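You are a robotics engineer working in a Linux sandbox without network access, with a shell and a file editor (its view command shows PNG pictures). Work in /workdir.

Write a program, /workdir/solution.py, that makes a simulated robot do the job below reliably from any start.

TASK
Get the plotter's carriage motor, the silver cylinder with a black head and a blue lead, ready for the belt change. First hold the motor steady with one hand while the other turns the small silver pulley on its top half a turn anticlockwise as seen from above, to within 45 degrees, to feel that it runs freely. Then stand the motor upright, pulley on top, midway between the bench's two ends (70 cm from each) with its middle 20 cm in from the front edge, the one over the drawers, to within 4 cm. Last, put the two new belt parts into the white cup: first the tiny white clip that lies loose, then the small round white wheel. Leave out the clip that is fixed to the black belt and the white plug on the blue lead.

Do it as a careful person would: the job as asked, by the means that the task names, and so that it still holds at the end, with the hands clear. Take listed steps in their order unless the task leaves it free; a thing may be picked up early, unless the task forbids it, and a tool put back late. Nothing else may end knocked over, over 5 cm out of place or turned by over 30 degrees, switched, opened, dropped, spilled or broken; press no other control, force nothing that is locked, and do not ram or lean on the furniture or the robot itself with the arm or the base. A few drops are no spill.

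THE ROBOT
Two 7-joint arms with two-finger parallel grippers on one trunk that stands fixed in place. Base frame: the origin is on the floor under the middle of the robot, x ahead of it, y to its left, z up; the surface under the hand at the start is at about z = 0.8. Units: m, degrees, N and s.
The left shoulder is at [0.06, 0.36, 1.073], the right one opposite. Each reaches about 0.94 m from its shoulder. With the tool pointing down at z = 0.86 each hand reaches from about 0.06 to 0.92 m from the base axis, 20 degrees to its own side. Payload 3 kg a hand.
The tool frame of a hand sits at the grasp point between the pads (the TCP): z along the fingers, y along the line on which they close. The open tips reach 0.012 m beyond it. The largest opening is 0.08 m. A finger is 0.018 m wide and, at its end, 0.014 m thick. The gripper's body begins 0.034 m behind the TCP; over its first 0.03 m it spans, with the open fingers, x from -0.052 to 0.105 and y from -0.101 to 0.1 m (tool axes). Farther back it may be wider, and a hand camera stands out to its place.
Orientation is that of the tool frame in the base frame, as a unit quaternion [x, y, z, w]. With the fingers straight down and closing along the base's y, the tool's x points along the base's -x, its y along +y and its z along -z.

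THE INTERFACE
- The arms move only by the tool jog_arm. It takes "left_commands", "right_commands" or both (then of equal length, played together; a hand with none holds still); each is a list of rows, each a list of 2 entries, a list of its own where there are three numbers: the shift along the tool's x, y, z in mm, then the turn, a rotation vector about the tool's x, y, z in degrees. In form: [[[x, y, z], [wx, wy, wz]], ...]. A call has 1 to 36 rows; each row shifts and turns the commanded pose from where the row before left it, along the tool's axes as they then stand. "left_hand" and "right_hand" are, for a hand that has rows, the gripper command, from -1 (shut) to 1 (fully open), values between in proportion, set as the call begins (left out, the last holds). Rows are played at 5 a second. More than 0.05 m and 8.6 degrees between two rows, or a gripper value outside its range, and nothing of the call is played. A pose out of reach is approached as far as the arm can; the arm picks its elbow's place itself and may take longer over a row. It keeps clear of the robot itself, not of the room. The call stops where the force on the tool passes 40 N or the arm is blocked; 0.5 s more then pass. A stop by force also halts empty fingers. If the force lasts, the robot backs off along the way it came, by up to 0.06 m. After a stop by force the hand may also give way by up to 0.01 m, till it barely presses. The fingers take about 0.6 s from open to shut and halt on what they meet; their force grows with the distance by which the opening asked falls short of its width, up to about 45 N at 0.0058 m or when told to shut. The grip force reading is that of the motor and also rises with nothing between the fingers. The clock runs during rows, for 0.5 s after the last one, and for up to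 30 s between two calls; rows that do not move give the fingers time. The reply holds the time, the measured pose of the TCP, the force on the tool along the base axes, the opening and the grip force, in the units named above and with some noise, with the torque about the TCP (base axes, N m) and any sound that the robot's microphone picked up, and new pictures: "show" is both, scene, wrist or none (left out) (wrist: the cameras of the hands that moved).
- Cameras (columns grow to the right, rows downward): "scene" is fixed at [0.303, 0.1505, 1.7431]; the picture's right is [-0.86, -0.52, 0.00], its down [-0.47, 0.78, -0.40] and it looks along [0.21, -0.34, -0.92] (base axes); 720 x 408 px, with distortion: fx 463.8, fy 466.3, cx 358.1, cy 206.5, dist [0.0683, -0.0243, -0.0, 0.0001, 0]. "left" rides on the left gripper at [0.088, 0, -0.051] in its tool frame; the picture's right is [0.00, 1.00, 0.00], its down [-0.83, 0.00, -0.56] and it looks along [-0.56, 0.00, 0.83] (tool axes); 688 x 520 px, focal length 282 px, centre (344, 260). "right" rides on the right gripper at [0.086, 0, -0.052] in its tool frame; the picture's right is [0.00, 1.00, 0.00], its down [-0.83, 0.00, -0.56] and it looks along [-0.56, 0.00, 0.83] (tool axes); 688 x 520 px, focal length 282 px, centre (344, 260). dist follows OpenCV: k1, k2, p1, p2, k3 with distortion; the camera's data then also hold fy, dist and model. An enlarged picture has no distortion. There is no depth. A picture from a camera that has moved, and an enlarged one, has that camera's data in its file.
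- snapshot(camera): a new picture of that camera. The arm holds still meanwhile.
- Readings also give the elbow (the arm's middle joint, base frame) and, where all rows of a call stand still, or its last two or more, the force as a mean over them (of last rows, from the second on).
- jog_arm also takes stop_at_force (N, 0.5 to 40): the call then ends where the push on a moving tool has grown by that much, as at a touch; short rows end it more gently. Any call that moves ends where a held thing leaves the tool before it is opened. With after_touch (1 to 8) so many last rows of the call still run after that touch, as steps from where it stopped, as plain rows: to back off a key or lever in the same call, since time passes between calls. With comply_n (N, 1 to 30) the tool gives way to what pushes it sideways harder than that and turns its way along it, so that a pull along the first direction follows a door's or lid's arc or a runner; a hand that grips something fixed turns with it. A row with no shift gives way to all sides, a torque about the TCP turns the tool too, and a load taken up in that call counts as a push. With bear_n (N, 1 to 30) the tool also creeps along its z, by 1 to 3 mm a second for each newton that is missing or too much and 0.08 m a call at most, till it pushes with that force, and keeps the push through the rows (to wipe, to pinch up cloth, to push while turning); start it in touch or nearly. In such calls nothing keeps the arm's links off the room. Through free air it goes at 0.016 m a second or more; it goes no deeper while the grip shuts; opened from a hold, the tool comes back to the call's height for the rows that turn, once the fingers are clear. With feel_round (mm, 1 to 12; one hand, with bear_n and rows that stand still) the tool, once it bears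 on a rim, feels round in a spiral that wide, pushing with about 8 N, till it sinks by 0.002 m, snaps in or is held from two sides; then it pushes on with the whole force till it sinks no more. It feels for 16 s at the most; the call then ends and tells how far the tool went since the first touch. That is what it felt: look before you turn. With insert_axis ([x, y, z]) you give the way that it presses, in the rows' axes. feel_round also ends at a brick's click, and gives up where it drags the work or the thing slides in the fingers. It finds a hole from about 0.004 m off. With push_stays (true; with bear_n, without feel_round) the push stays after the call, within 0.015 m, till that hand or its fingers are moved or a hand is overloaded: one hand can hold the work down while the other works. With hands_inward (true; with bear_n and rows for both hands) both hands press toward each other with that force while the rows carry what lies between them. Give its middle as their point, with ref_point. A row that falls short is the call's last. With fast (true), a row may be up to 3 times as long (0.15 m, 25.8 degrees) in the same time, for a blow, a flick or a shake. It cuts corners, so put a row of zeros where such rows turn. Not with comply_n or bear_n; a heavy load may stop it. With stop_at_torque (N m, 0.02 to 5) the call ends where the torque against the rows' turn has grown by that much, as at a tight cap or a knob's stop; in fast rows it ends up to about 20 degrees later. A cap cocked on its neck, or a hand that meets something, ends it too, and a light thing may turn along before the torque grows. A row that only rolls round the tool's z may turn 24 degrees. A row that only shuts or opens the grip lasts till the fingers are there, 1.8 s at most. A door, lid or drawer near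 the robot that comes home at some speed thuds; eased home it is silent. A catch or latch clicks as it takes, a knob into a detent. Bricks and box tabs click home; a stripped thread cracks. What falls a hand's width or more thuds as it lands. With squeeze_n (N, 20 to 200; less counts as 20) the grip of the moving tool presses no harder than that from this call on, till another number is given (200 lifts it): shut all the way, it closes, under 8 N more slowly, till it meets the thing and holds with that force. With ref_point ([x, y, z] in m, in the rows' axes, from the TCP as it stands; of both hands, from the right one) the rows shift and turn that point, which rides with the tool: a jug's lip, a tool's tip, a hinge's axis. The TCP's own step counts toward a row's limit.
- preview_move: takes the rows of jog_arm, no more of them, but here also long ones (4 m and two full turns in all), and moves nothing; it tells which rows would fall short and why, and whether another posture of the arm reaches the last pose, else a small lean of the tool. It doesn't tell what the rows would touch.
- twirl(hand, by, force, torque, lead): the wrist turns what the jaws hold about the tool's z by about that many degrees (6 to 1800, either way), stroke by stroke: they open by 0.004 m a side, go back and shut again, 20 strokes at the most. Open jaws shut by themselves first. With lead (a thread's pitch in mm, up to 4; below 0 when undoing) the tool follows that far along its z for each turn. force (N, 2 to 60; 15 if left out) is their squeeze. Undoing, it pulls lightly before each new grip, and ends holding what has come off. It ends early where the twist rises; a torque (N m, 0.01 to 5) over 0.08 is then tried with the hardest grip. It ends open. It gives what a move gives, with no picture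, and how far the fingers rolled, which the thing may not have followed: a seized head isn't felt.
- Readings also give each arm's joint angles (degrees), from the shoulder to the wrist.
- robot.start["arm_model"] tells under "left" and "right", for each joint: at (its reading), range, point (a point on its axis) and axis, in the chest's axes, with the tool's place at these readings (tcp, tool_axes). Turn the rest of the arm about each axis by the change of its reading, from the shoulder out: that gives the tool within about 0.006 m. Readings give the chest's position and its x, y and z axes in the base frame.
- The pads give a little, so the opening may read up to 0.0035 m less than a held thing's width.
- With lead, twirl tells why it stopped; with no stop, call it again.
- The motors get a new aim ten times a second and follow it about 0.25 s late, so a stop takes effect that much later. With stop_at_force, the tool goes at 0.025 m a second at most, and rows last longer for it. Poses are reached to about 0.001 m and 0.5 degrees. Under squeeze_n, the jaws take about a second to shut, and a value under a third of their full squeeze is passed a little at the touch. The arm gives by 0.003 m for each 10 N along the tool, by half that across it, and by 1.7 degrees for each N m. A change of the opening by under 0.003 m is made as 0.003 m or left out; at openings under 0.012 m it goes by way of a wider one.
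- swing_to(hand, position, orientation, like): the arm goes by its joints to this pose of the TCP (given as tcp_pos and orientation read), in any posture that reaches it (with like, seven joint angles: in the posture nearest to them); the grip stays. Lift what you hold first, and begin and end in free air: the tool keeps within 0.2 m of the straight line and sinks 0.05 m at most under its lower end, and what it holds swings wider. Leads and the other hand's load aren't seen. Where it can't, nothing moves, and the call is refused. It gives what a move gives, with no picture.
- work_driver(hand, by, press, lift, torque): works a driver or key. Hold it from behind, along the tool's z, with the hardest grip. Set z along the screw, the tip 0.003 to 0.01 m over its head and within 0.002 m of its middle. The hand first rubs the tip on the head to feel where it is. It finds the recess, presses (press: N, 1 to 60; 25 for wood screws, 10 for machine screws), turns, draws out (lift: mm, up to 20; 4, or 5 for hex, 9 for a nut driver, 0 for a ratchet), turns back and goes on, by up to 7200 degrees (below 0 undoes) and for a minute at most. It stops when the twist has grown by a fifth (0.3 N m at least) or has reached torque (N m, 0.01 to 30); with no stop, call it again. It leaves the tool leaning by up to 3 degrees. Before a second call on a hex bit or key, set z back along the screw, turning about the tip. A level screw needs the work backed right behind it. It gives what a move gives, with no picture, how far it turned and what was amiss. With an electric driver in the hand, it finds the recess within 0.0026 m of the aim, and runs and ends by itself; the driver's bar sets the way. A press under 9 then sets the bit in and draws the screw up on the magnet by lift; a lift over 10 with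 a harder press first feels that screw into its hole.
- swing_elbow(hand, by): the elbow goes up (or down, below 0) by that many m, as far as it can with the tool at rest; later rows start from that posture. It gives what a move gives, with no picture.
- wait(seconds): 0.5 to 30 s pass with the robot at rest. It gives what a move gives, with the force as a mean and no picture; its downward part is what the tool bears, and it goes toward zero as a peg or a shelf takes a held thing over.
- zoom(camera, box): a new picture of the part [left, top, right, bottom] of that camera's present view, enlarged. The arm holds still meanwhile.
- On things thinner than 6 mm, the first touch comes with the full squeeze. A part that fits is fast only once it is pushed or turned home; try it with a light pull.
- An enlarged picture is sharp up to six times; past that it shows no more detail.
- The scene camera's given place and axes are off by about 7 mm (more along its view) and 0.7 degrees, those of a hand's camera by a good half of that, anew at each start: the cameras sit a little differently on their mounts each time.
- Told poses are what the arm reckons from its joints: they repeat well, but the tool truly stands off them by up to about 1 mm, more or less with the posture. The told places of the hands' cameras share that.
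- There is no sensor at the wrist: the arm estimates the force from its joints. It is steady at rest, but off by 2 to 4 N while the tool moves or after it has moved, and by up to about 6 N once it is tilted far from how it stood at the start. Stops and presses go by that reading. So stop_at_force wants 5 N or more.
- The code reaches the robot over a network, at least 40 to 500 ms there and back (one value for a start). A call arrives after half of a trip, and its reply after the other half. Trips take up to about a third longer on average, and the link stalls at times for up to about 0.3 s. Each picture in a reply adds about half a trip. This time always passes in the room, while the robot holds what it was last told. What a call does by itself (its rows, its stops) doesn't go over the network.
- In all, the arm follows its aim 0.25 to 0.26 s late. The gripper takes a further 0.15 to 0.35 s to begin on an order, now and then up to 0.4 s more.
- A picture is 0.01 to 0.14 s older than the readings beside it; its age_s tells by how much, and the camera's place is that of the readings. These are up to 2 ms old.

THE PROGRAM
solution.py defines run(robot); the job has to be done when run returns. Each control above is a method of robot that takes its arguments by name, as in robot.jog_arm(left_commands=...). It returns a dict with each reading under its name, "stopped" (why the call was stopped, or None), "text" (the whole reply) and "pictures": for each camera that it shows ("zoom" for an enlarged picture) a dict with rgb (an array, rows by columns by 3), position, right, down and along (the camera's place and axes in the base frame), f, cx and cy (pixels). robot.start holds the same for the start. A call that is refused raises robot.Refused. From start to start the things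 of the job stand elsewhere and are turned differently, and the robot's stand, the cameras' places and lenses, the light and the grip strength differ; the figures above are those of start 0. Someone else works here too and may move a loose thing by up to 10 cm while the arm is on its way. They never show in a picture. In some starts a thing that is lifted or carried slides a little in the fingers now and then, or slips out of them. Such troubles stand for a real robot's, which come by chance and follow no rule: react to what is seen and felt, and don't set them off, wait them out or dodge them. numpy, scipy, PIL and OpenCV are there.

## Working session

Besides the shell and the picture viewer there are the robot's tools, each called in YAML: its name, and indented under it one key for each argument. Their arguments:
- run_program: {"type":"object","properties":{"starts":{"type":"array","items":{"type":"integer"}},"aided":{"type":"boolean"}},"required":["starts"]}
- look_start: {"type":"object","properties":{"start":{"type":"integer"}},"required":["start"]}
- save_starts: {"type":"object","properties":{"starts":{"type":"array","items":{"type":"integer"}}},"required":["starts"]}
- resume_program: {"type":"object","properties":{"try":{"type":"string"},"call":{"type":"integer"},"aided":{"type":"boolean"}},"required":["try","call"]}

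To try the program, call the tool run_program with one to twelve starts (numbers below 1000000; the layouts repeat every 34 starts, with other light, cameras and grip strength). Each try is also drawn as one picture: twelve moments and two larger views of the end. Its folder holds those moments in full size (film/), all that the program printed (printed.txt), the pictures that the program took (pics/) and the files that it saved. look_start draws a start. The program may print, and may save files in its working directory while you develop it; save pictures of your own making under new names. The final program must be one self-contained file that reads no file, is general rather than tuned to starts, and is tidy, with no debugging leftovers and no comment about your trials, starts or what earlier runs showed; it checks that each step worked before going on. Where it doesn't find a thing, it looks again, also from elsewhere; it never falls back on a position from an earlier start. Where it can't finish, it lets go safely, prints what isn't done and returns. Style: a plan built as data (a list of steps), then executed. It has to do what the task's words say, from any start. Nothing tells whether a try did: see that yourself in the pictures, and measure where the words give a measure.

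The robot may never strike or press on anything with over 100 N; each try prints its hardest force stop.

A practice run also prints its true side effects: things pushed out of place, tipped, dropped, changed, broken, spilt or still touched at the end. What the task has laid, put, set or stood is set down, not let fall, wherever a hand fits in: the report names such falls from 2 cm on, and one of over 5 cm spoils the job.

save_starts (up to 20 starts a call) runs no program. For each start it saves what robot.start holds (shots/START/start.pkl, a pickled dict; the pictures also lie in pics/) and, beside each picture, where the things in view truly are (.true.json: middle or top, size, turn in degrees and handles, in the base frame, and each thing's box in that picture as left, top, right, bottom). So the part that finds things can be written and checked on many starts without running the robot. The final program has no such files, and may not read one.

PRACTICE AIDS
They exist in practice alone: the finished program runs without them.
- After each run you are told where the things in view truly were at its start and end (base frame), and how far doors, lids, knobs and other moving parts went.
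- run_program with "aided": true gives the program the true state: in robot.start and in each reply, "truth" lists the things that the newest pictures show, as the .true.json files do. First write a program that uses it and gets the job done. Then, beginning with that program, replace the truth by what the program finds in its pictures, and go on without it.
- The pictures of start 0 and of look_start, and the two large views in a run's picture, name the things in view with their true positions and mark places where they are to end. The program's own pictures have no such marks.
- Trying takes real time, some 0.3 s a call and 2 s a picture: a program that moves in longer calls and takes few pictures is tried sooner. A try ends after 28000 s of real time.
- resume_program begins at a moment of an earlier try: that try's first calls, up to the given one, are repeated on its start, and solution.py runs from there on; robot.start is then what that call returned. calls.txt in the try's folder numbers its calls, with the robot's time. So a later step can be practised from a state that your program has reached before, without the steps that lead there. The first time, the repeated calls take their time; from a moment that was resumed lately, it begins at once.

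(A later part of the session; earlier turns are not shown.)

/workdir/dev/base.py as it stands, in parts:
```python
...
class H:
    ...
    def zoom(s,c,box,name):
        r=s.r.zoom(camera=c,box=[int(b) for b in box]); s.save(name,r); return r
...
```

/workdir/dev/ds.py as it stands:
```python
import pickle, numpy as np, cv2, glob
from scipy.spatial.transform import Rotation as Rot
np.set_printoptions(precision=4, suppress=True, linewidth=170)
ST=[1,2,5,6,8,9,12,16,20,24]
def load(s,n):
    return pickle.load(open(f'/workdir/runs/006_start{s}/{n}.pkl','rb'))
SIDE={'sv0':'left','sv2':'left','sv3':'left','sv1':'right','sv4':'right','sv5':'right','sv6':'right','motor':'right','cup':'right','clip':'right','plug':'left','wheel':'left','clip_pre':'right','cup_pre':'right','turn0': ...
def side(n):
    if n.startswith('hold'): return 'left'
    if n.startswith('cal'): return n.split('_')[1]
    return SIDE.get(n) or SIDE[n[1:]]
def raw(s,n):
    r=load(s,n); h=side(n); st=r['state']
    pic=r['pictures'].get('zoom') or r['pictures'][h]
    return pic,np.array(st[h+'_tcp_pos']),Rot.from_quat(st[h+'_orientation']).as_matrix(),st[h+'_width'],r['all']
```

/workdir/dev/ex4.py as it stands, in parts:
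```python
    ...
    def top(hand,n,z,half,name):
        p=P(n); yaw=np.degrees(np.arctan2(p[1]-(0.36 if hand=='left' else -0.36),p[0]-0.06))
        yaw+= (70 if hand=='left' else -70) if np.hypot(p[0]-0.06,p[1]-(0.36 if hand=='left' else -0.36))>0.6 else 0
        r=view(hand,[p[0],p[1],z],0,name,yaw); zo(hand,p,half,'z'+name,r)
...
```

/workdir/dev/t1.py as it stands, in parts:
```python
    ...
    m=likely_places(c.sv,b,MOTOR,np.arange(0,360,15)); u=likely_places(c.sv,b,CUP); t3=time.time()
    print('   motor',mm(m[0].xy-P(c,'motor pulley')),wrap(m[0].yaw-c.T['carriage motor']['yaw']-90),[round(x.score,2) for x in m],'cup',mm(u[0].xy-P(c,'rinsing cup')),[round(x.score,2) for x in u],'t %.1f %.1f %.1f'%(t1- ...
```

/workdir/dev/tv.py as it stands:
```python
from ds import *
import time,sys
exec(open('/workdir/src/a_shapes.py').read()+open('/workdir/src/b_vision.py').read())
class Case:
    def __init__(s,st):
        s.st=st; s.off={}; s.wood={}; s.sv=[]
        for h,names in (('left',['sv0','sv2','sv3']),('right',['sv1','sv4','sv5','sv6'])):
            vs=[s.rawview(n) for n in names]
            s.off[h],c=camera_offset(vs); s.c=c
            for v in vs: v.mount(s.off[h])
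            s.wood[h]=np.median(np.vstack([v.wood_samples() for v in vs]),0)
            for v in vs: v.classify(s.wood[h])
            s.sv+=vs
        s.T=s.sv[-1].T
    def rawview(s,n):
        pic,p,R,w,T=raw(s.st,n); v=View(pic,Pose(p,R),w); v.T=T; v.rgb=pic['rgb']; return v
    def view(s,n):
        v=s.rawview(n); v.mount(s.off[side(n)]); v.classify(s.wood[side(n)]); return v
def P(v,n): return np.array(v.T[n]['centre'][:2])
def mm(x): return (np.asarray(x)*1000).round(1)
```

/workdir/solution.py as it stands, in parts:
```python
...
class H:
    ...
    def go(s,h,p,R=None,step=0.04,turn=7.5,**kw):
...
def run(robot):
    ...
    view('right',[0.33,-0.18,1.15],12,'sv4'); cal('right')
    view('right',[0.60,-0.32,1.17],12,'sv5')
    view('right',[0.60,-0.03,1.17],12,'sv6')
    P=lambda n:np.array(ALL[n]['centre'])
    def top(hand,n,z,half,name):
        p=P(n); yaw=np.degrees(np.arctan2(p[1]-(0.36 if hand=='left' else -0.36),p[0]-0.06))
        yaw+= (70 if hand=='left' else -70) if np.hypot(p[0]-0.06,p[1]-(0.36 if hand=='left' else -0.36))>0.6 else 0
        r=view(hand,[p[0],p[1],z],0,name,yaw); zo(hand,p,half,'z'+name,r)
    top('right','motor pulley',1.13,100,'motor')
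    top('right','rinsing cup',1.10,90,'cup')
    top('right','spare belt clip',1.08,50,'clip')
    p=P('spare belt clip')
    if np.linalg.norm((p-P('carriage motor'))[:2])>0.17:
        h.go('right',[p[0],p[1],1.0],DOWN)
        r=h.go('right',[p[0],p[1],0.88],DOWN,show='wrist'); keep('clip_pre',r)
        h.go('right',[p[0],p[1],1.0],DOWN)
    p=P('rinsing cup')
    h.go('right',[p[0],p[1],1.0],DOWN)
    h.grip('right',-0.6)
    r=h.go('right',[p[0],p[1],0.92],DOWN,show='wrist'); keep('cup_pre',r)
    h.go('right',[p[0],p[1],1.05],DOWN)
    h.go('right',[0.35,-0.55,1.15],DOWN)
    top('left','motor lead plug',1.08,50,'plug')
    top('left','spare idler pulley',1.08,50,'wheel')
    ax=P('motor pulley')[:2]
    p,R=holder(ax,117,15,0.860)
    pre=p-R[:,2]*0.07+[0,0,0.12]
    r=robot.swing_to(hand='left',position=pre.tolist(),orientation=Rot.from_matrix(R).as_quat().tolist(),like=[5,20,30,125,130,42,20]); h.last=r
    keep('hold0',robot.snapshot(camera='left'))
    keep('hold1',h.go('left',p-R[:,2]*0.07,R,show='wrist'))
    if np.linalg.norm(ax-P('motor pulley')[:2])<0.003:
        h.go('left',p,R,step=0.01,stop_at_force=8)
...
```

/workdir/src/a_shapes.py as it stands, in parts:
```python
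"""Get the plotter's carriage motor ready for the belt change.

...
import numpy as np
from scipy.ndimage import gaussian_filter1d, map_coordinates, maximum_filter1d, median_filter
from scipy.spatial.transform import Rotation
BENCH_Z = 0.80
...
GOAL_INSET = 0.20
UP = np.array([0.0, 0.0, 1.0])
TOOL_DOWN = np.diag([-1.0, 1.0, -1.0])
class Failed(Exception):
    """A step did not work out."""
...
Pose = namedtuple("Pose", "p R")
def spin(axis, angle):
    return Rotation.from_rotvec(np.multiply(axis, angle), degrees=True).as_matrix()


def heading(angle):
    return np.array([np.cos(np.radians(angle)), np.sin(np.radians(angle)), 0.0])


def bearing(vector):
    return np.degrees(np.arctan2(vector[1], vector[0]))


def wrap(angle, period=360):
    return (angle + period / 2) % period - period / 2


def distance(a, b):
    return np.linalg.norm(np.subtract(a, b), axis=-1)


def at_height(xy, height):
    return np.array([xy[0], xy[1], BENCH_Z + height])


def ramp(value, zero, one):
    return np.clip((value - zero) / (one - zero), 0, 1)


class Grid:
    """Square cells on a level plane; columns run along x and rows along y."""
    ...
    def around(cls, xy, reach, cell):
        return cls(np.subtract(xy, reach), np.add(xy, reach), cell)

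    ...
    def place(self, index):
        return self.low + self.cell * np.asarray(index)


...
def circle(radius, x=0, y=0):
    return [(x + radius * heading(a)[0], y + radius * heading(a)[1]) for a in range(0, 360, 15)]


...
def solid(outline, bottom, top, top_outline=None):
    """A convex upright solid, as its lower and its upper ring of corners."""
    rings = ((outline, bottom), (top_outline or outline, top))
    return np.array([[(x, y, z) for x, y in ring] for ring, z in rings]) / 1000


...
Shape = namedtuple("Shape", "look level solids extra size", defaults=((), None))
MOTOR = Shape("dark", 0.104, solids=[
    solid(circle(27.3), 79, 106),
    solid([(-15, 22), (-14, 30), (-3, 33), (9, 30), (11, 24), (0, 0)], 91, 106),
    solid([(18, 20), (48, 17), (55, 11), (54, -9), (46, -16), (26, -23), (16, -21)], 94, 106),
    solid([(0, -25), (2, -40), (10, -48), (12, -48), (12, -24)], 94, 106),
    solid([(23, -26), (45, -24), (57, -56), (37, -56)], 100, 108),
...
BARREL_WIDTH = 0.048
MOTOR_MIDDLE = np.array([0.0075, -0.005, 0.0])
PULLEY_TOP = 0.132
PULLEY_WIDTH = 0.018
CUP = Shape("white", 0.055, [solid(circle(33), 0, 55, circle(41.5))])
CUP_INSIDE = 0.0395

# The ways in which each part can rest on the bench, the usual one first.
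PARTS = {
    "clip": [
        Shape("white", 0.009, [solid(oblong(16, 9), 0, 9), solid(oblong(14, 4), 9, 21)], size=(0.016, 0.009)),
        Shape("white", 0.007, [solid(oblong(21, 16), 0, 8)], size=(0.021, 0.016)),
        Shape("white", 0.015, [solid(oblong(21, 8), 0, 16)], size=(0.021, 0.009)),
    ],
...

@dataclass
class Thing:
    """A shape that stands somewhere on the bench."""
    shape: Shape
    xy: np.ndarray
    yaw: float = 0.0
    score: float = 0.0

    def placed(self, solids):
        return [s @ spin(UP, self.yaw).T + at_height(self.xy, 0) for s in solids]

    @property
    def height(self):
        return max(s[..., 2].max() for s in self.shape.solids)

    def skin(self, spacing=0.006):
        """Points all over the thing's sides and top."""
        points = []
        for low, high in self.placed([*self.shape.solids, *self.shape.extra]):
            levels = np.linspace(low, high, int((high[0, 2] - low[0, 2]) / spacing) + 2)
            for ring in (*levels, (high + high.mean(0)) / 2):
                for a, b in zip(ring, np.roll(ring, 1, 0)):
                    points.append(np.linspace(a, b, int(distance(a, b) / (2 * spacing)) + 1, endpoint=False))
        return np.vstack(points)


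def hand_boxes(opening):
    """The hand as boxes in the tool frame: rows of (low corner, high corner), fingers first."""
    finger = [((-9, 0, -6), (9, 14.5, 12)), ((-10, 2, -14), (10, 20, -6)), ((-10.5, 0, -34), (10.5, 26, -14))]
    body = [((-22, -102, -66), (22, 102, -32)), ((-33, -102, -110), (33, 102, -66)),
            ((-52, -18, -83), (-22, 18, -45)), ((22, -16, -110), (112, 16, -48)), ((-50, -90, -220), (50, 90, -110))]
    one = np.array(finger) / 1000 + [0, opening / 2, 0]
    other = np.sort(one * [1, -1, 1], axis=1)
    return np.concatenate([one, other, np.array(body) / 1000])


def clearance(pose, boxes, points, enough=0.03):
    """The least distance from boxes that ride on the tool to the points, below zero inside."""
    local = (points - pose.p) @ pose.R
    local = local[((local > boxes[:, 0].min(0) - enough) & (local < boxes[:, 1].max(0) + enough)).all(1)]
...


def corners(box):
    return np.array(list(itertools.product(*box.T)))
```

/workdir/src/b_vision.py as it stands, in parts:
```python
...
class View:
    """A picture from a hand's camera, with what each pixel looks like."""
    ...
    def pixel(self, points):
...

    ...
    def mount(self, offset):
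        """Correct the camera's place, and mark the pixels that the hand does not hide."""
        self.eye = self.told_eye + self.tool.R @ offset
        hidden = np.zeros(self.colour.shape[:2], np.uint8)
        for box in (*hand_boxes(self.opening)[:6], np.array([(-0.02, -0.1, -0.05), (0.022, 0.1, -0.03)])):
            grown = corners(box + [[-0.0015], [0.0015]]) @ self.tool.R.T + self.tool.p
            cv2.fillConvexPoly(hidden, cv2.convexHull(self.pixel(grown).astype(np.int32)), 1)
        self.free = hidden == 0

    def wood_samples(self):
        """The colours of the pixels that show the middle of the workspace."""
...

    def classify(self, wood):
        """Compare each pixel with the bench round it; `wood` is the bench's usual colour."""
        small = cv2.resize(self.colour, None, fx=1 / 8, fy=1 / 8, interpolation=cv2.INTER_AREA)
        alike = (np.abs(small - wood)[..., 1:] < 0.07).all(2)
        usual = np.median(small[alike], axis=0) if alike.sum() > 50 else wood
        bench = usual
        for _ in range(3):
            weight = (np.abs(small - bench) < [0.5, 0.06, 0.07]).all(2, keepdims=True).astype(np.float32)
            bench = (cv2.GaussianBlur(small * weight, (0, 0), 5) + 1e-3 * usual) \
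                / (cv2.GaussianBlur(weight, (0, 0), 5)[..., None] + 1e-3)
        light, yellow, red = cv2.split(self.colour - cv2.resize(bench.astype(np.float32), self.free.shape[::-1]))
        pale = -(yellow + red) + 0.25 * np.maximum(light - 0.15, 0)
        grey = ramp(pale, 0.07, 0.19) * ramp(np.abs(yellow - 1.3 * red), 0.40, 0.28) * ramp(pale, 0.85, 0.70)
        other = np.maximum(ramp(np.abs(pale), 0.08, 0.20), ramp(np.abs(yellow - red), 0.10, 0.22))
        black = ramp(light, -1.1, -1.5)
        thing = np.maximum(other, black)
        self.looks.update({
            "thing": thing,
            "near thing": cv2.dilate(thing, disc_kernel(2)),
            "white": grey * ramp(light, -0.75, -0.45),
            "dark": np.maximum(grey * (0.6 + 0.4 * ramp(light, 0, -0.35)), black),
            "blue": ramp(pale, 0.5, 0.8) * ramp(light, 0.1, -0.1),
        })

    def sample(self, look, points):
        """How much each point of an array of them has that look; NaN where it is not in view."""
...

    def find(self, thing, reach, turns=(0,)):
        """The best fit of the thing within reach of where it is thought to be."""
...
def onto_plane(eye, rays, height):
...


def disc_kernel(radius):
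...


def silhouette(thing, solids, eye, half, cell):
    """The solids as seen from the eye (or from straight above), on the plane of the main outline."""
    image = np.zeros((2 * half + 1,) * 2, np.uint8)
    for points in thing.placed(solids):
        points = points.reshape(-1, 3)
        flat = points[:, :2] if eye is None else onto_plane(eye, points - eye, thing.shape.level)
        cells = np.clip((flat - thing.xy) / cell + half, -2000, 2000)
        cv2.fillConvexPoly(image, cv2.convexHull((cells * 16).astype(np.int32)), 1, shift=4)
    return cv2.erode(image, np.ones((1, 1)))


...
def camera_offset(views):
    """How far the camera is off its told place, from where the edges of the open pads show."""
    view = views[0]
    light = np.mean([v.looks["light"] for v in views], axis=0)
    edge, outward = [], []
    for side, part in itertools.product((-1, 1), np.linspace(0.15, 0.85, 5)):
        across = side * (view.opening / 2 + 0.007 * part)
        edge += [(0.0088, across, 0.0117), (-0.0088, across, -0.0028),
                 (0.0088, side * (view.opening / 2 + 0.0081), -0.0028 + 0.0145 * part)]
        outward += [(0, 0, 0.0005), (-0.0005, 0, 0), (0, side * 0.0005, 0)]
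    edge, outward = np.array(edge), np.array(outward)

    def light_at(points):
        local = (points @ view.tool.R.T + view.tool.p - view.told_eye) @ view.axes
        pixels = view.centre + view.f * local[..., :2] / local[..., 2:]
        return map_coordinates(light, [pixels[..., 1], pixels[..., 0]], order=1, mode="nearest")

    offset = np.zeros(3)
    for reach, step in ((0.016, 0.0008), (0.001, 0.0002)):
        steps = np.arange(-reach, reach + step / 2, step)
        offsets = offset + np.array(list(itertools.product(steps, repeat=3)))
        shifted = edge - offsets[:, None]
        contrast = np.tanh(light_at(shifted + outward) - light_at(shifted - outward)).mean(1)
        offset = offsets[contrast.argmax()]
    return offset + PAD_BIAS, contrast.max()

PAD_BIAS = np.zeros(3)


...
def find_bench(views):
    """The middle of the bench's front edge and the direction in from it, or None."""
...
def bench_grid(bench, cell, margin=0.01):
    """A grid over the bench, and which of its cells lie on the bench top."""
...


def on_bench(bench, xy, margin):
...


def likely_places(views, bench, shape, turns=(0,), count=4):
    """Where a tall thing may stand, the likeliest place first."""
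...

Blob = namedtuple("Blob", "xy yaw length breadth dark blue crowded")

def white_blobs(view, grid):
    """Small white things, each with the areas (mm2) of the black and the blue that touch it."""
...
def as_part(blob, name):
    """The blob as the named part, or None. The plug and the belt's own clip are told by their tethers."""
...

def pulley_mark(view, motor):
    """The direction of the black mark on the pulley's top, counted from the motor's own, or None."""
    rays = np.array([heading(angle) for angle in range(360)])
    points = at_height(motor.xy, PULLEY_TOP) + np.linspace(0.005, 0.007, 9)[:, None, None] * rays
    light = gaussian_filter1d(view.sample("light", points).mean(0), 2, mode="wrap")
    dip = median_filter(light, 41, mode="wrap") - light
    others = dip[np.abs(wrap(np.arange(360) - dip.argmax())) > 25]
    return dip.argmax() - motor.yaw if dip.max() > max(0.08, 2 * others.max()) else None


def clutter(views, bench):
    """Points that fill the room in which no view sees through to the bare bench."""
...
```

```bash
cd /workdir/src; cat > c_arm.py <<'E'
# ------------------------------------------------------------------ motion

SAFE_HEIGHT = 0.20
CAMERA = np.array([0.087, 0.0, -0.051])
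STILL = [[0, 0, 0], [0, 0, 0]]


def tool_axes(facing, pitch):
    """Fingers down and level, seen from the camera along `facing`; a positive pitch lowers the camera."""
    return spin(UP, facing) @ spin((0, 1, 0), -pitch) @ TOOL_DOWN


def attitude(pose):
    facing = bearing(pose.R[:, 1]) - 90
    return facing, np.degrees(np.arctan2(pose.R[:, 2] @ heading(facing), -pose.R[2, 2]))


def moved(pose, shift):
    return Pose(pose.p + shift, pose.R)


def backed(pose, length):
    return moved(pose, -length * pose.R[:, 2])


def raised(pose, height=SAFE_HEIGHT):
    return moved(pose, UP * max(0.0, BENCH_Z + height - pose.p[2]))


def camera_pose(xy, height, facing, pitch):
    axes = tool_axes(facing, pitch)
    return Pose(at_height(xy, height) - axes @ CAMERA, axes)


def turn_between(a, b):
    return Rotation.from_matrix(a.R.T @ b.R).as_rotvec(degrees=True)


class Arm:
    """One arm with its gripper and its camera."""

    def __init__(self, robot, side):
        self.robot, self.side, self.reading = robot, side, robot.start
        self.sign = 1 if side == "left" else -1
        self.shoulder = np.array(robot.start["chest position"]) + [0.06, 0.36 * self.sign, 0]
        self.rest = Pose(np.array([0.35, 0.55 * self.sign, 1.15]), TOOL_DOWN)
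        self.rest_joints = list(robot.start[side + "_joint angles"])
        self.offset = self.wood = None
        self.swung = False

    @property
    def pose(self):
        return Pose(np.array(self.reading[self.side + "_tcp_pos"]),
                    Rotation.from_quat(self.reading[self.side + "_orientation"]).as_matrix())

    @property
    def opening(self):
        return self.reading[self.side + "_width"]

    def twist(self, pose):
        """How far the wrist is turned from the middle of its range."""
        return wrap(attitude(pose)[0] - bearing(pose.p - self.shoulder))

    def strain(self, pose):
        """Zero for an easy pose, one at the limit of the arm's reach or of the wrist's turn."""
        wrist = pose.p - 0.21 * pose.R[:, 2] - self.shoulder
        along = wrist @ pose.R[:, 2]
        stretch = np.hypot(along, distance(wrist, along * pose.R[:, 2]) - 0.088)
        return max(0, (stretch - 0.55) / 0.155, (0.30 - stretch) / 0.08, (abs(self.twist(pose)) - 100) / 55)

    def between(self, a, b, parts):
        """The poses at those parts of the way from a to b; the wrist never turns through its stop."""
        (facing_a, pitch_a), (facing_b, pitch_b) = attitude(a), attitude(b)
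        turn = wrap(facing_b - facing_a)
        if abs(turn) > 50:
            turn += 360 * round((self.twist(b) - self.twist(a) - turn) / 360)
        return [Pose(a.p + part * (b.p - a.p), tool_axes(facing_a + part * turn, pitch_a + part * (pitch_b - pitch_a)))
                for part in parts]

    def rows(self, poses, step, turn):
        rows, last = [], self.pose
        for goal in poses:
            sweep = 8 * np.linalg.norm(turn_between(*self.between(last, goal, (0, 1 / 8))))
            count = int(max(distance(goal.p, last.p) / step, sweep / turn)) + 1
            for pose in self.between(last, goal, np.arange(1, count + 1) / count):
                rows.append([(1000 * (pose.p - last.p) @ last.R).tolist(), turn_between(last, pose).tolist()])
                last = pose
        return rows

    def reaches(self, poses):
        try:
            reply = self.robot.preview_move(**{self.side + "_commands": self.rows(poses, 0.2, 45)})
        except self.robot.Refused:
            return False
        return "every row is in reach" in reply["text"]

    def jog(self, rows, **options):
        for first in range(0, len(rows), 36):
            self.reading = self.robot.jog_arm(**{self.side + "_commands": rows[first:first + 36]}, **options)
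            if self.reading["stopped"]:
                break
        return self.reading["stopped"]

    def move(self, poses, step=0.04, **options):
        """Go through the poses, `step` at most to a row."""
        stopped = self.jog(self.rows(poses, step, 7), **options)
        if stopped:
            raise Failed(stopped)
        if distance(self.pose.p, poses[-1].p) > 0.008 or np.linalg.norm(turn_between(self.pose, poses[-1])) > 3:
            raise Failed(f"the {self.side} hand fell short of its aim")

    def creep(self, pose, step=0.005):
        """Go slowly, ready to stop at a touch; tells whether there was one."""
        return bool(self.jog(self.rows([pose], step, 3), stop_at_force=7))

    def swing(self, pose, like):
        self.reading = self.robot.swing_to(hand=self.side, position=pose.p.tolist(), like=like,
                                           orientation=Rotation.from_matrix(pose.R).as_quat().tolist())
        self.swung = True
        if self.reading["stopped"]:
            raise Failed(self.reading["stopped"])

    def open(self, opening):
        for _ in range(2):
            self.jog([STILL] * 4, **{self.side + "_hand": float(np.clip(opening / 0.04 - 1, -1, 1))})
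            if self.opening > opening - 0.003:
                return
        raise Failed(f"the {self.side} hand did not open")

    def shut(self, squeeze):
        self.jog([STILL] * 8, squeeze_n=squeeze, **{self.side + "_hand": -1})
        return self.opening

    def withdraw(self):
        """Back out the way the fingers point, and rise to the safe height."""
        if self.pose.p[2] < BENCH_Z + SAFE_HEIGHT - 0.01:
            back = backed(self.pose, 0.07)
            self.move([back, raised(back)], step=0.02)

    def park(self):
        self.withdraw()
        if self.swung or (distance(self.pose.p, self.rest.p) > 0.02 and not self.reaches([self.rest])):
            self.swing(self.rest, self.rest_joints)
            self.swung = False
        elif distance(self.pose.p, self.rest.p) > 0.02:
            self.move([self.rest])

    def picture(self, box=None):
        if box is None:
            picture = self.robot.snapshot(camera=self.side)["pictures"][self.side]
        else:
            picture = self.robot.zoom(camera=self.side, box=box)["pictures"]["zoom"]
        return View(picture, self.pose, self.opening)

    def calibrate(self, views):
        """Learn the camera's true place and the bench's colour from pictures with open fingers."""
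        self.offset, contrast = camera_offset(views)
        if contrast < 0.4:
            self.offset = np.zeros(3)
        for view in views:
            view.mount(self.offset)
        self.wood = np.median(np.vstack([view.wood_samples() for view in views]), axis=0)

    def interpret(self, view):
        view.mount(self.offset)
        view.classify(self.wood)
        return view

    def look(self):
        return self.interpret(self.picture())

    def magnify(self, view, point, reach):
        """An enlarged view of what lies within reach of the point."""
        half = view.f * reach / distance(point, view.eye) * np.array([4 / 3, 1])
        size = np.array(view.free.shape[::-1])
        middle = np.clip(view.pixel(point), half, size - half)
        return self.interpret(self.picture(np.r_[middle - half, middle + half].astype(int).tolist()))

    def first_in_reach(self, options, route, tries=12):
        """Of (cost, choice) pairs, the cheapest choice whose route the arm can follow, or None."""
        for _, choice in sorted(options, key=lambda option: option[0])[:tries]:
            if self.reaches(route(choice)):
                return choice
        return None

    def look_down_on(self, xy, height, facing=None):
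        """A view from straight above the place, or None where the arm cannot get there."""
        self.withdraw()
        facing = attitude(self.pose)[0] if facing is None else facing
        options = []
        for turn, pitch in itertools.product(range(-180, 180, 20), (-20, -10)):
            pose = camera_pose(xy, height, facing + turn, pitch)
            if self.strain(pose) < 1:
                options.append((self.strain(pose) ** 2 + abs(turn) / 300 + (pitch + 20) / 100, pose))
        pose = self.first_in_reach(options, lambda choice: [choice])
        if pose is None:
            return None
        self.move([pose])
        return self.look()


E
cat > d_plan.py <<'E'
# ---------------------------------------------------------------- planning

# What a hand holds: its `width` in the jaws, its `radius` and how far its underside hangs below the TCP.
Load = namedtuple("Load", "name width radius hang origin")
Grasp = namedtuple("Grasp", "pose width opening")
Hold = namedtuple("Hold", "facing pitch height")

HOLD_JOINTS = [5, 20, 30, 125, 130, 42, 20]
HOLD_FACING = 116


def nearby(points, xy, reach):
    return points[distance(points[:, :2], xy) < reach]


def approach_room(pose, opening, points, backs=(0, 0.015, 0.03, 0.05, 0.08, 0.12)):
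    """The hand's least clearance on its way in to the pose."""
    boxes = hand_boxes(opening)
    return min(clearance(backed(pose, back), boxes, points) for back in backs)


def hold_pose(xy, hold):
    """The pose that takes the motor's barrel from the side, with the camera on top."""
    return Pose(at_height(xy, hold.height) + 0.003 * heading(hold.facing), tool_axes(hold.facing, hold.pitch))


def hold_options(motor, points):
    """The ways to hold the motor that keep clear of its head and of the points, the best first."""
    head = motor.skin(0.003)
    head = head[head[:, 2] > BENCH_Z + 0.066]
    head = head[(distance(head[:, :2], motor.xy) > 0.026) | (head[:, 2] > BENCH_Z + 0.08)]
    options = []
    for hold in itertools.starmap(Hold, itertools.product(range(60, 230, 7), (-75, -70), (0.060, 0.055, 0.050))):
        pose = hold_pose(motor.xy, hold)
        from_head = approach_room(pose, 0.08, head, (0, 0.02, 0.05))
        from_rest = approach_room(pose, 0.08, points, (0, 0.03, 0.07))
        cost = abs(hold.facing - HOLD_FACING) / 40 + (hold.pitch + 75) / 25 + (0.060 - hold.height) * 20
        options.append((cost + 400 * max(0, 0.005 - from_head) + 150 * max(0, 0.006 - from_rest), hold))
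    return [hold for _, hold in sorted(options)]


def turn_pose(xy, facing):
    """The pose that takes the pulley, leaning away from the hand that holds the motor."""
    axes = tool_axes(facing, -40)
    return Pose(at_height(xy, PULLEY_TOP - 0.003) - 0.003 * axes[:, 2], axes)


def grasp_options(arm, part, points):
    """(cost, grasp) pairs for taking a part from above."""
    length, breadth = part.shape.size
    turns = range(0, 360, 15) if length == breadth else [a + b for a in range(0, 360, 90) for b in (0, -15, 15)]
    tips = np.clip(part.height - 0.008, 0.002, 0.006)
    options = []
    for turn, pitch in itertools.product(turns, (0, -12, -24, -35, 12)):
        width = breadth if abs(wrap(turn, 180)) < 45 else length
        askew = 0 if length == breadth else abs(wrap(turn, 90))
        axes = tool_axes(part.yaw + turn, pitch)
        tip = at_height(part.xy, tips + 0.009 * abs(axes[2, 0]))
        pose = Pose(tip - 0.012 * axes[:, 2] + 0.003 * np.r_[axes[:2, 2], 0], axes)
        strain = max(arm.strain(pose), arm.strain(raised(backed(pose, 0.07))))
        if strain > 1:
            continue
        for spare in (0.018, 0.011):
            opening = width + spare + askew / 5000
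            room = approach_room(pose, opening, points)
            cost = strain ** 2 + abs(pitch) / 40 + askew / 30 + (0.018 - spare) * 50 + (width - breadth) * 40
            options.append((cost + 80 * max(0, 0.015 - room) + 500 * max(0, 0.004 - room), Grasp(pose, width, opening)))
    return options


def drop_pose(cup, load, facing):
    """The lowest pose at which the opened fingers still fit into the cup.

    The clip goes to the wall, from a leaning hand, to leave the middle free for the wheel.
    """
    pitch, aside = (-20, 0.016) if load.name == "clip" else (0, 0.0)
    axes = tool_axes(facing, pitch)
    rim = np.array([at_height(cup.xy, CUP.level) + CUP_INSIDE * heading(a) for a in range(0, 360, 4)])
    boxes = hand_boxes(load.width + 0.005)
    for height in np.arange(load.hang + 0.005, CUP.level, 0.001):
        pose = Pose(at_height(cup.xy, height) - aside * heading(facing), axes)
        if clearance(pose, boxes, rim) > 0.002:
            break
    return pose


def over_rim(pose, load):
    """The pose backed out of the cup until the load is clear of the rim."""
    return backed(pose, (BENCH_Z + CUP.level + 0.012 + load.hang - pose.p[2]) / -pose.R[2, 2])


def low_way(arm, corners_, load, points, lowest, margin):
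    """Poses through the corners, as low as the hand and its load clear the points."""
    way = []
    for a, b in zip(corners_, corners_[1:]):
        turn = abs(arm.twist(b) - arm.twist(a))
        count = int(max(distance(a.p[:2], b.p[:2]) / 0.02, turn / 12)) + 1
        way += arm.between(a, b, np.arange(count) / count)
    way.append(corners_[-1])
    boxes = hand_boxes(load.width)
    body = np.array([[(-load.radius, -load.radius, -load.hang), (load.radius, load.radius, 0)]])
    heights = []
    for pose in way:
        near = nearby(points, pose.p[:2], 0.25)
        for height in load.hang + lowest + np.arange(0, 0.2, 0.008):
            p = at_height(pose.p, height)
            if min(clearance(Pose(p, pose.R), boxes, near), clearance(Pose(p, np.eye(3)), body, near)) > margin:
                break
        heights.append(height)
    return [Pose(at_height(pose.p, height), pose.R) for pose, height in zip(way, maximum_filter1d(heights, 3))]


def carry_options(arm, bench, start, end, load, points):
    """(cost, way) pairs for carrying a part low and away from the bench's edges."""
    across = heading(bearing(end.p - start.p) + 90)
    thirds = arm.between(start, end, (0.25, 0.75))
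    options = []
    for detour in (0, -0.06, 0.06, -0.11, 0.11, -0.16, 0.16):
        way = low_way(arm, [start, *(moved(pose, detour * across) for pose in thirds), end], load, points, 0.025, 0.012)
        places = np.array([pose.p for pose in way])
        if max(map(arm.strain, way)) < 1.05 and on_bench(bench, places[:, :2], 0.05).all():
            near_edge = ~on_bench(bench, places[:, :2], 0.09)
            options.append((np.sum(places[:, 2] - BENCH_Z + 0.02 * near_edge) + places[:, 2].max() * 5, way))
    return options


E
cat > e_job.py <<'E'
# --------------------------------------------------------------------- job

# Camera places for a look over the whole bench, as x, y, height and pitch, and shifts for further looks.
SURVEY = {
    "left": [(0.30, 0.45, 0.45, -14), (0.33, 0.12, 0.35, -22), (0.60, 0.25, 0.37, -22)],
    "right": [(0.30, -0.45, 0.45, -14), (0.33, -0.18, 0.35, -22), (0.60, -0.32, 0.37, -22), (0.60, -0.03, 0.37, -22)],
}
SURVEY_SHIFTS = [(0, 0), (0.03, 0.04), (-0.04, -0.07), (0.06, -0.04)]
STROKE = 45
SMALL_THING = Shape("white", 0.02, [solid(circle(13), 0, 21)])


class Job:
    """What is known of the bench, and the steps of the job."""

    def __init__(self, robot):
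        self.left, self.right = self.arms = Arm(robot, "left"), Arm(robot, "right")
        self.surveys = 0
        self.views, self.blobs = [], []
        self.bench = self.clutter = self.motor = self.cup = None
        self.last_seen = {}
        self.loads = {}
        self.first_mark = None
        self.turned = 0

    # ---- looking

    def alone(self, arm):
        """The arm, with the other one out of its way unless that holds something."""
        for other in self.arms:
            if other is not arm and other not in self.loads:
                other.park()
        return arm

    def survey(self):
        """Look the whole bench over, each time from other places."""
        shift = SURVEY_SHIFTS[self.surveys % len(SURVEY_SHIFTS)]
        self.surveys += 1
        self.views = []
        for arm in self.arms:
            if arm in self.loads:
                continue
            self.alone(arm).withdraw()
            if arm.opening < 0.078:
                arm.open(0.08)
            views = []
            for x, y, height, pitch in SURVEY[arm.side]:
                pose = camera_pose(np.add((x, y), shift), height, 0, pitch)
                if arm.reaches([pose]):
                    arm.move([pose])
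                    views.append(arm.picture())
            if not views:
                arm.park()
                raise Failed(f"the {arm.side} hand cannot get a view of the bench")
            if arm.offset is None:
                arm.calibrate(views)
            self.views += map(arm.interpret, views)
        self.bench = self.bench or find_bench(self.views)
        if self.bench is None:
            raise Failed("the bench's edges were not found")
        self.clutter = clutter(self.views, self.bench)
        self.blobs = small_things(self.views, self.bench)

    def look_down_on(self, xy, height, facing=None):
        """A free arm and its view from straight above the place, or (None, None)."""
        free = [arm for arm in self.arms if arm not in self.loads]
        for arm in sorted(free, key=lambda a: distance(a.shoulder[:2], xy) + 0.1 * a.sign):
            view = self.alone(arm).look_down_on(xy, height, facing)
            if view:
                return arm, view
        return None, None

    def locate(self, name, shape, known, turns=(0,), facing=None):
        """A tall thing with the arm and the view that found it from above."""
        def guesses():
            if known:
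                yield known
            for again in range(3):
                if again:
                    self.survey()
                yield from likely_places(self.views, self.bench, shape, turns[::3], 3)

        for guess in guesses():
            for _ in range(3):
                arm, view = self.look_down_on(guess.xy, shape.level + 0.22, facing)
                guess = view and view.find(guess, 0.13, turns)
                if not guess or guess.score < 0.62:
                    break
                if distance(guess.xy, view.eye[:2]) < 0.02:
                    return guess, arm, view
        raise Failed(f"the {name} was not found")

    def locate_motor(self, facing=None):
        self.motor, arm, view = self.locate("motor", MOTOR, self.motor, np.arange(0, 360, 5), facing)
        return arm, view

    def locate_cup(self):
        self.cup, arm, view = self.locate("cup", CUP, self.cup)
        return arm, view

    def locate_part(self, name):
        """The part, seen from above, and points on whatever lies round it."""
        def places():
            if name in self.last_seen:
                yield self.last_seen[name]
            for again in range(3):
                if again:
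                    self.survey()
                for blob in sorted(self.blobs, key=lambda b: unlikeness(b, name))[:5]:
                    yield blob.xy

        for xy in places():
            for _ in range(3):
                arm, view = self.look_down_on(xy, 0.27)
                near = white_blobs(view, Grid.around(xy, 0.14, 0.0007)) if view else []
                near = [blob for blob in near if distance(blob.xy, xy) < 0.015 or as_part(blob, name, self.motor)]
                if not near:
                    break
                xy = min(near, key=lambda b: unlikeness(b, name)).xy
                if distance(xy, view.eye[:2]) > 0.015:
                    continue
                close = white_blobs(arm.magnify(view, at_height(xy, 0), 0.045), Grid.around(xy, 0.03, 0.00025))
                parts = [part for part in (as_part(blob, name, self.motor) for blob in close) if part]
                if not parts:
                    break
                part = max(parts, key=lambda p: p.score)
                self.last_seen[name] = part.xy
                return part, surroundings(view, part, [self.motor, self.cup])
        raise Failed(f"the {name} was not found")

    def obstacles(self, without=None, lowest=0.02):
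        """Points on all that stands on the bench, but for one thing."""
        points = self.clutter[self.clutter[:, 2] >= BENCH_Z + lowest - 1e-6]
        things = [Thing(SMALL_THING, blob.xy) for blob in self.blobs if blob.sightings > 1]
        if without is not None and without is not self.motor:
            points = points[distance(points[:, :2], without.xy) > 0.025]
            things = [thing for thing in things if distance(thing.xy, without.xy) > 0.015]
        things += [thing for thing in (self.motor, self.cup) if thing and thing is not without]
        return np.vstack([points, *(thing.skin() for thing in things)])

    def take_stock(self):
        """Find the bench, the cup and the motor, and tell them from the clutter."""
        self.survey()
        self.locate_cup()
        self.locate_motor()

    def forget(self, thing, reach):
        self.clutter = self.clutter[distance(self.clutter[:, :2], thing.xy) > reach]


E
```

```text
(no output)
```

```bash
cd /workdir/src; python3 - <<'E'
s=open('a_shapes.py').read()
s=s.replace('''    finger = [((-9, 0, -6), (9, 14.5, 12)), ((-10, 2, -14), (10, 20, -6)), ((-10.5, 0, -34), (10.5, 26, -14))]
''','''    finger = [((-9, 0, -3), (9, 14.5, 12)), ((-9.5, 0, -9), (9.5, 18, -3)),
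              ((-10, 0, -15), (10, 21.5, -9)), ((-10.5, 0, -34), (10.5, 26, -15))]
''')
s=s.replace('''def corners(box):''','''def rise_needed(pose, boxes, points, margin):
    """How far boxes that ride on the tool must rise to be above all the points; below zero if they are."""
    local, up = (points - pose.p) @ pose.R, UP @ pose.R + 1e-9
    faces = np.array([local - boxes[:, None, 0] + margin, local - boxes[:, None, 1] - margin]) / up
    enter, leave = faces.min(0).max(2), faces.max(0).min(2)
    return leave[enter < leave].max(initial=-1)


def corners(box):''')
s=s.replace('''CUP_INSIDE = 0.0395
''','''CUP_INSIDE = Shape("white", 0.055, [solid(circle(31), 3, 55, circle(39.5))])
CUP_FLOOR = 0.003
''')
s=s.replace('''        """Points all over the thing's sides and top."""''','''        """Points all over the thing's sides."""''')
s=s.replace('''            for ring in (*levels, (high + high.mean(0)) / 2):
''','''            for ring in levels:
''')
s=s.replace("from scipy.ndimage import gaussian_filter1d, map_coordinates, maximum_filter1d, median_filter","from scipy.ndimage import gaussian_filter1d, map_coordinates, maximum_filter1d, median_filter")
open('a_shapes.py','w').write(s)

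s=open('b_vision.py').read()
s=s.replace("hand_boxes(self.opening)[:6]","hand_boxes(self.opening)[:8]")
s=s.replace("    return cv2.erode(image, np.ones((1, 1)))\n","    return image\n")
s=s.replace("    return offset + PAD_BIAS, contrast.max()\n\nPAD_BIAS = np.zeros(3)\n","    return offset, contrast.max()\n")
a=s.index('Blob = namedtuple'); b=s.index('def pulley_mark')
s=s[:a]+'''# A small white thing. `dark` and `blue` are the areas (mm2) of those looks close round it, and
# `crowded` is the part of that ring which is not bare bench.
Blob = namedtuple("Blob", "xy yaw size dark blue crowded sightings", defaults=(1,))


def white_blobs(view, grid):
    points = grid.points(0.011)
    white, dark, blue, thing = (view.sample(look, points) for look in ("white", "dark", "blue", "thing"))
    mask = cv2.morphologyEx((white > 0.5).astype(np.uint8), cv2.MORPH_CLOSE, disc_kernel(0.001 / grid.cell))
    mask = cv2.morphologyEx(mask, cv2.MORPH_OPEN, disc_kernel(0.0012 / grid.cell))
    blobs = []
    for outline in cv2.findContours(mask, cv2.RETR_EXTERNAL, cv2.CHAIN_APPROX_SIMPLE)[0]:
        middle, sides, angle = cv2.minAreaRect(outline)
        size = (np.sort(sides)[::-1] + 0.5) * grid.cell
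        if not (0.009 < size[0] < 0.045 and size[1] > 0.004):
            continue
        body = cv2.drawContours(np.zeros_like(mask), [outline], 0, 1, -1)
        ring = cv2.dilate(body, disc_kernel(0.008 / grid.cell)) > cv2.dilate(body, disc_kernel(0.003 / grid.cell))
        if np.isfinite(thing[ring]).mean() > 0.9 and np.nanmean(thing[ring]) < 0.5:
            area = (grid.cell * 1000) ** 2
            blobs.append(Blob(grid.place(middle), angle + (90 if sides[1] > sides[0] else 0), size,
                              np.nansum(dark[ring]) * area, np.nansum(blue[ring]) * area, np.nanmean(thing[ring])))
    return blobs


def small_things(views, bench):
    """The small white things on the bench, each as the steepest view shows it."""
    grid = bench_grid(bench, 0.001)[0]
    seen = [(distance(blob.xy, view.eye[:2]) / (view.eye[2] - BENCH_Z), blob)
            for view in views for blob in white_blobs(view, grid) if on_bench(bench, blob.xy, 0.005)]
    blobs = []
    for _, blob in sorted(seen, key=lambda pair: pair[0]):
        if all(distance(blob.xy, other.xy) > 0.017 for other in blobs):
            blobs.append(blob._replace(sightings=sum(distance(blob.xy, other.xy) <= 0.017 for _, other in seen)))
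    return blobs


def misfit(blob, name):
    """How far the blob's size is from that of the named part, and the part's likeliest way of resting."""
    return min((distance(shape.size, blob.size), shape.level, shape) for shape in PARTS[name])[::2]


def unlikeness(blob, name):
    return 100 * misfit(blob, name)[0] + 4 * blob.crowded + 0.3 * (blob.blue > 2) + 1 / blob.sightings


def as_part(blob, name, motor):
    """The blob as the named part, or None. The plug and the belt's own clip are told by their tethers."""
    error, shape = misfit(blob, name)
    on_lead = blob.blue > 2 and distance(PLUG_SIZE, blob.size) < error + 0.002
    on_belt = name == "clip" and blob.blue <= 2 and blob.dark > 5 and distance(blob.xy, motor.xy) > 0.09
    if error > 0.0035 or on_lead or on_belt:
        return None
    return Thing(shape, blob.xy, blob.yaw, 1 - 100 * error - blob.crowded)


def surroundings(view, part, tall_things):
    """Points on the low things that lie round a part."""
    grid = Grid.around(part.xy, 0.06, 0.002)
    points = grid.points(0.004)
    taken = (view.sample("thing", points) > 0.8).astype(np.uint8)
    for thing, spare in ((part, 0.003), *((thing, 0.006) for thing in tall_things)):
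        for body in thing.placed([*thing.shape.solids, *thing.shape.extra]):
            cells = (onto_plane(view.eye, body.reshape(-1, 3) - view.eye, 0.004) - grid.low) / grid.cell
            outline = cv2.convexHull(np.round(cells).astype(np.int32))
            cv2.fillConvexPoly(taken, outline, 0)
            cv2.polylines(taken, [outline], True, 0, int(2 * spare / grid.cell))
    return points[taken > 0]


'''+s[b:]
open('b_vision.py','w').write(s)
s=open('a_shapes.py').read()
s=s.replace('''

@dataclass
class Thing''','''PLUG_SIZE = (0.0185, 0.0123)
SMALL_THING = Shape("white", 0.02, [solid(circle(13), 0, 21), solid(circle(6), 0, 21)])


@dataclass
class Thing''')
open('a_shapes.py','w').write(s)

s=open('c_arm.py').read()
s=s.replace('''        self.swung = False

    @property
    def pose''','''        self.swung = False
        self.gap = 0.08

    @property
    def pose''')
s=s.replace('''    def open(self, opening):
''','''    def open(self, opening):
        self.gap = opening
''')
s=s.replace('''    def picture(self, box=None):''','''    def ready(self):
        """Get to a safe height in the usual posture."""
        self.park() if self.swung else self.withdraw()

    def picture(self, box=None):''')
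s=s.replace('''        self.withdraw()
        facing = attitude''','''        self.ready()
        facing = attitude''')
open('c_arm.py','w').write(s)

s=open('d_plan.py').read()
s=s.replace('''# What a hand holds: its `width` in the jaws, its `radius` and how far its underside hangs below the TCP.
Load = namedtuple("Load", "name width radius hang origin")
Grasp = namedtuple("Grasp", "pose width opening")
Hold = namedtuple("Hold", "facing pitch height")
''','''Grasp = namedtuple("Grasp", "pose width opening")
Hold = namedtuple("Hold", "facing pitch height")
''')
s=s.replace('''def nearby(points''','''@dataclass
class Load:
    """A thing in a hand, with the pose in which it was taken off the bench."""
    name: str
    width: float
    radius: float
    origin: Pose

    @property
    def hang(self):
        return self.origin.p[2] - BENCH_Z

    def rise_needed(self, pose, points, margin):
        """How far the hand must rise for itself and the load to be above the points."""
        near = nearby(points, pose.p[:2], 0.25)
        body = np.array([[(-self.radius, -self.radius, -self.hang), (self.radius, self.radius, 0)]])
        return max(rise_needed(pose, hand_boxes(self.width), near, margin),
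                   rise_needed(Pose(pose.p, pose.R @ self.origin.R.T), body, near, margin))

    def backed_clear(self, pose, points):
        """The pose, backed out along the fingers until the load can go sideways."""
        for length in np.arange(0.025, 0.2, 0.005):
            if self.rise_needed(backed(pose, length), points, 0.01) <= 0:
                break
        return backed(pose, length)


def nearby(points''')
a=s.index('def drop_pose'); 
s=s[:a]+'''def drop_pose(cup, load, facing):
    """The lowest pose at which the opened fingers still fit into the cup; the clip goes to one side."""
    wall = Thing(CUP_INSIDE, cup.xy).skin(0.002)
    aside = 0.006 if load.name == "clip" else 0.0
    axes, boxes = tool_axes(facing, 0), hand_boxes(load.width + RELEASE)
    for height in np.arange(load.hang + CUP_FLOOR + 0.002, CUP.level, 0.001):
        pose = Pose(at_height(cup.xy, height) - aside * heading(facing), axes)
        if clearance(pose, boxes, wall) > 0.001:
            break
    return pose


def low_way(arm, stops, load, points, lowest, margin):
    """Poses through the stops, as low as the hand and its load clear the points."""
    way = []
    for a, b in zip(stops, stops[1:]):
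        count = int(max(distance(a.p[:2], b.p[:2]) / 0.02, abs(arm.twist(b) - arm.twist(a)) / 7)) + 1
        way += arm.between(a, b, np.arange(count) / count)
    way = [Pose(at_height(pose.p, load.hang + lowest), pose.R) for pose in (*way, stops[-1])]
    rises = np.array([max(0, load.rise_needed(pose, points, margin)) for pose in way])
    rises = maximum_filter1d(rises, 3)
    rises = np.max(rises - 0.02 * np.abs(np.subtract.outer(range(len(way)), range(len(way)))), axis=1)
    return [moved(pose, rise * UP) for pose, rise in zip(way, rises)]


def carry_options(arm, bench, start, end, load, points):
    """(cost, way) pairs for carrying a part low and away from the bench's edges."""
    across = heading(bearing(end.p - start.p) + 90)
    middle = arm.between(start, end, (0.25, 0.75))
    options = []
    for detour in (0, -0.06, 0.06, -0.11, 0.11, -0.16, 0.16):
        way = low_way(arm, [start, *(moved(pose, detour * across) for pose in middle), end], load, points, 0.025, 0.01)
        places = np.array([pose.p for pose in way])
        if max(map(arm.strain, way)) < 1.05 and (detour == 0 or on_bench(bench, places[:, :2], 0.06).all()):
            near_edge = ~on_bench(bench, places[:, :2], 0.09)
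            cost = np.sum(places[:, 2] - BENCH_Z + 0.02 * near_edge) + 5 * places[:, 2].max() + abs(detour)
            options.append((cost, way + [end]))
    return options


'''
s=s.replace("HOLD_FACING = 116\n","HOLD_FACING = 116\nRELEASE = 0.004\n")
open('d_plan.py','w').write(s)
E
cat > e_job.py <<'E'
# --------------------------------------------------------------------- job

# Camera places for a look over the whole bench, as x, y, height and pitch, and shifts for further looks.
SURVEY = {
    "left": [(0.30, 0.45, 0.45, -14), (0.33, 0.12, 0.35, -22), (0.60, 0.25, 0.37, -22)],
    "right": [(0.30, -0.45, 0.45, -14), (0.33, -0.18, 0.35, -22), (0.60, -0.32, 0.37, -22), (0.60, -0.03, 0.37, -22)],
}
SURVEY_SHIFTS = [(0, 0), (0.03, -0.04), (-0.03, 0.05), (0.05, -0.08)]
STROKE = 45


class Job:
    """What is known of the bench, and the steps of the job."""

    def __init__(self, robot):
        self.robot = robot
        self.left, self.right = self.arms = Arm(robot, "left"), Arm(robot, "right")
        self.surveys = 0
        self.views, self.blobs = [], []
        self.bench = self.clutter = self.motor = self.cup = self.first_mark = None
        self.last_seen, self.loads = {}, {}
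        self.turned = 0

    # ---- looking

    def alone(self, arm):
        """The arm, with the other one out of its way unless that holds something."""
        for other in self.arms:
            if other is not arm and other not in self.loads:
                other.park()
        return arm

    def free_arms(self):
        return [arm for arm in self.arms if arm not in self.loads]

    def survey(self):
        """Look the whole bench over, each time from other places."""
        shift = SURVEY_SHIFTS[self.surveys % len(SURVEY_SHIFTS)]
        self.surveys += 1
        self.views = []
        for arm in self.free_arms():
            self.alone(arm).ready()
            if arm.opening < 0.078:
                arm.open(0.08)
            views = []
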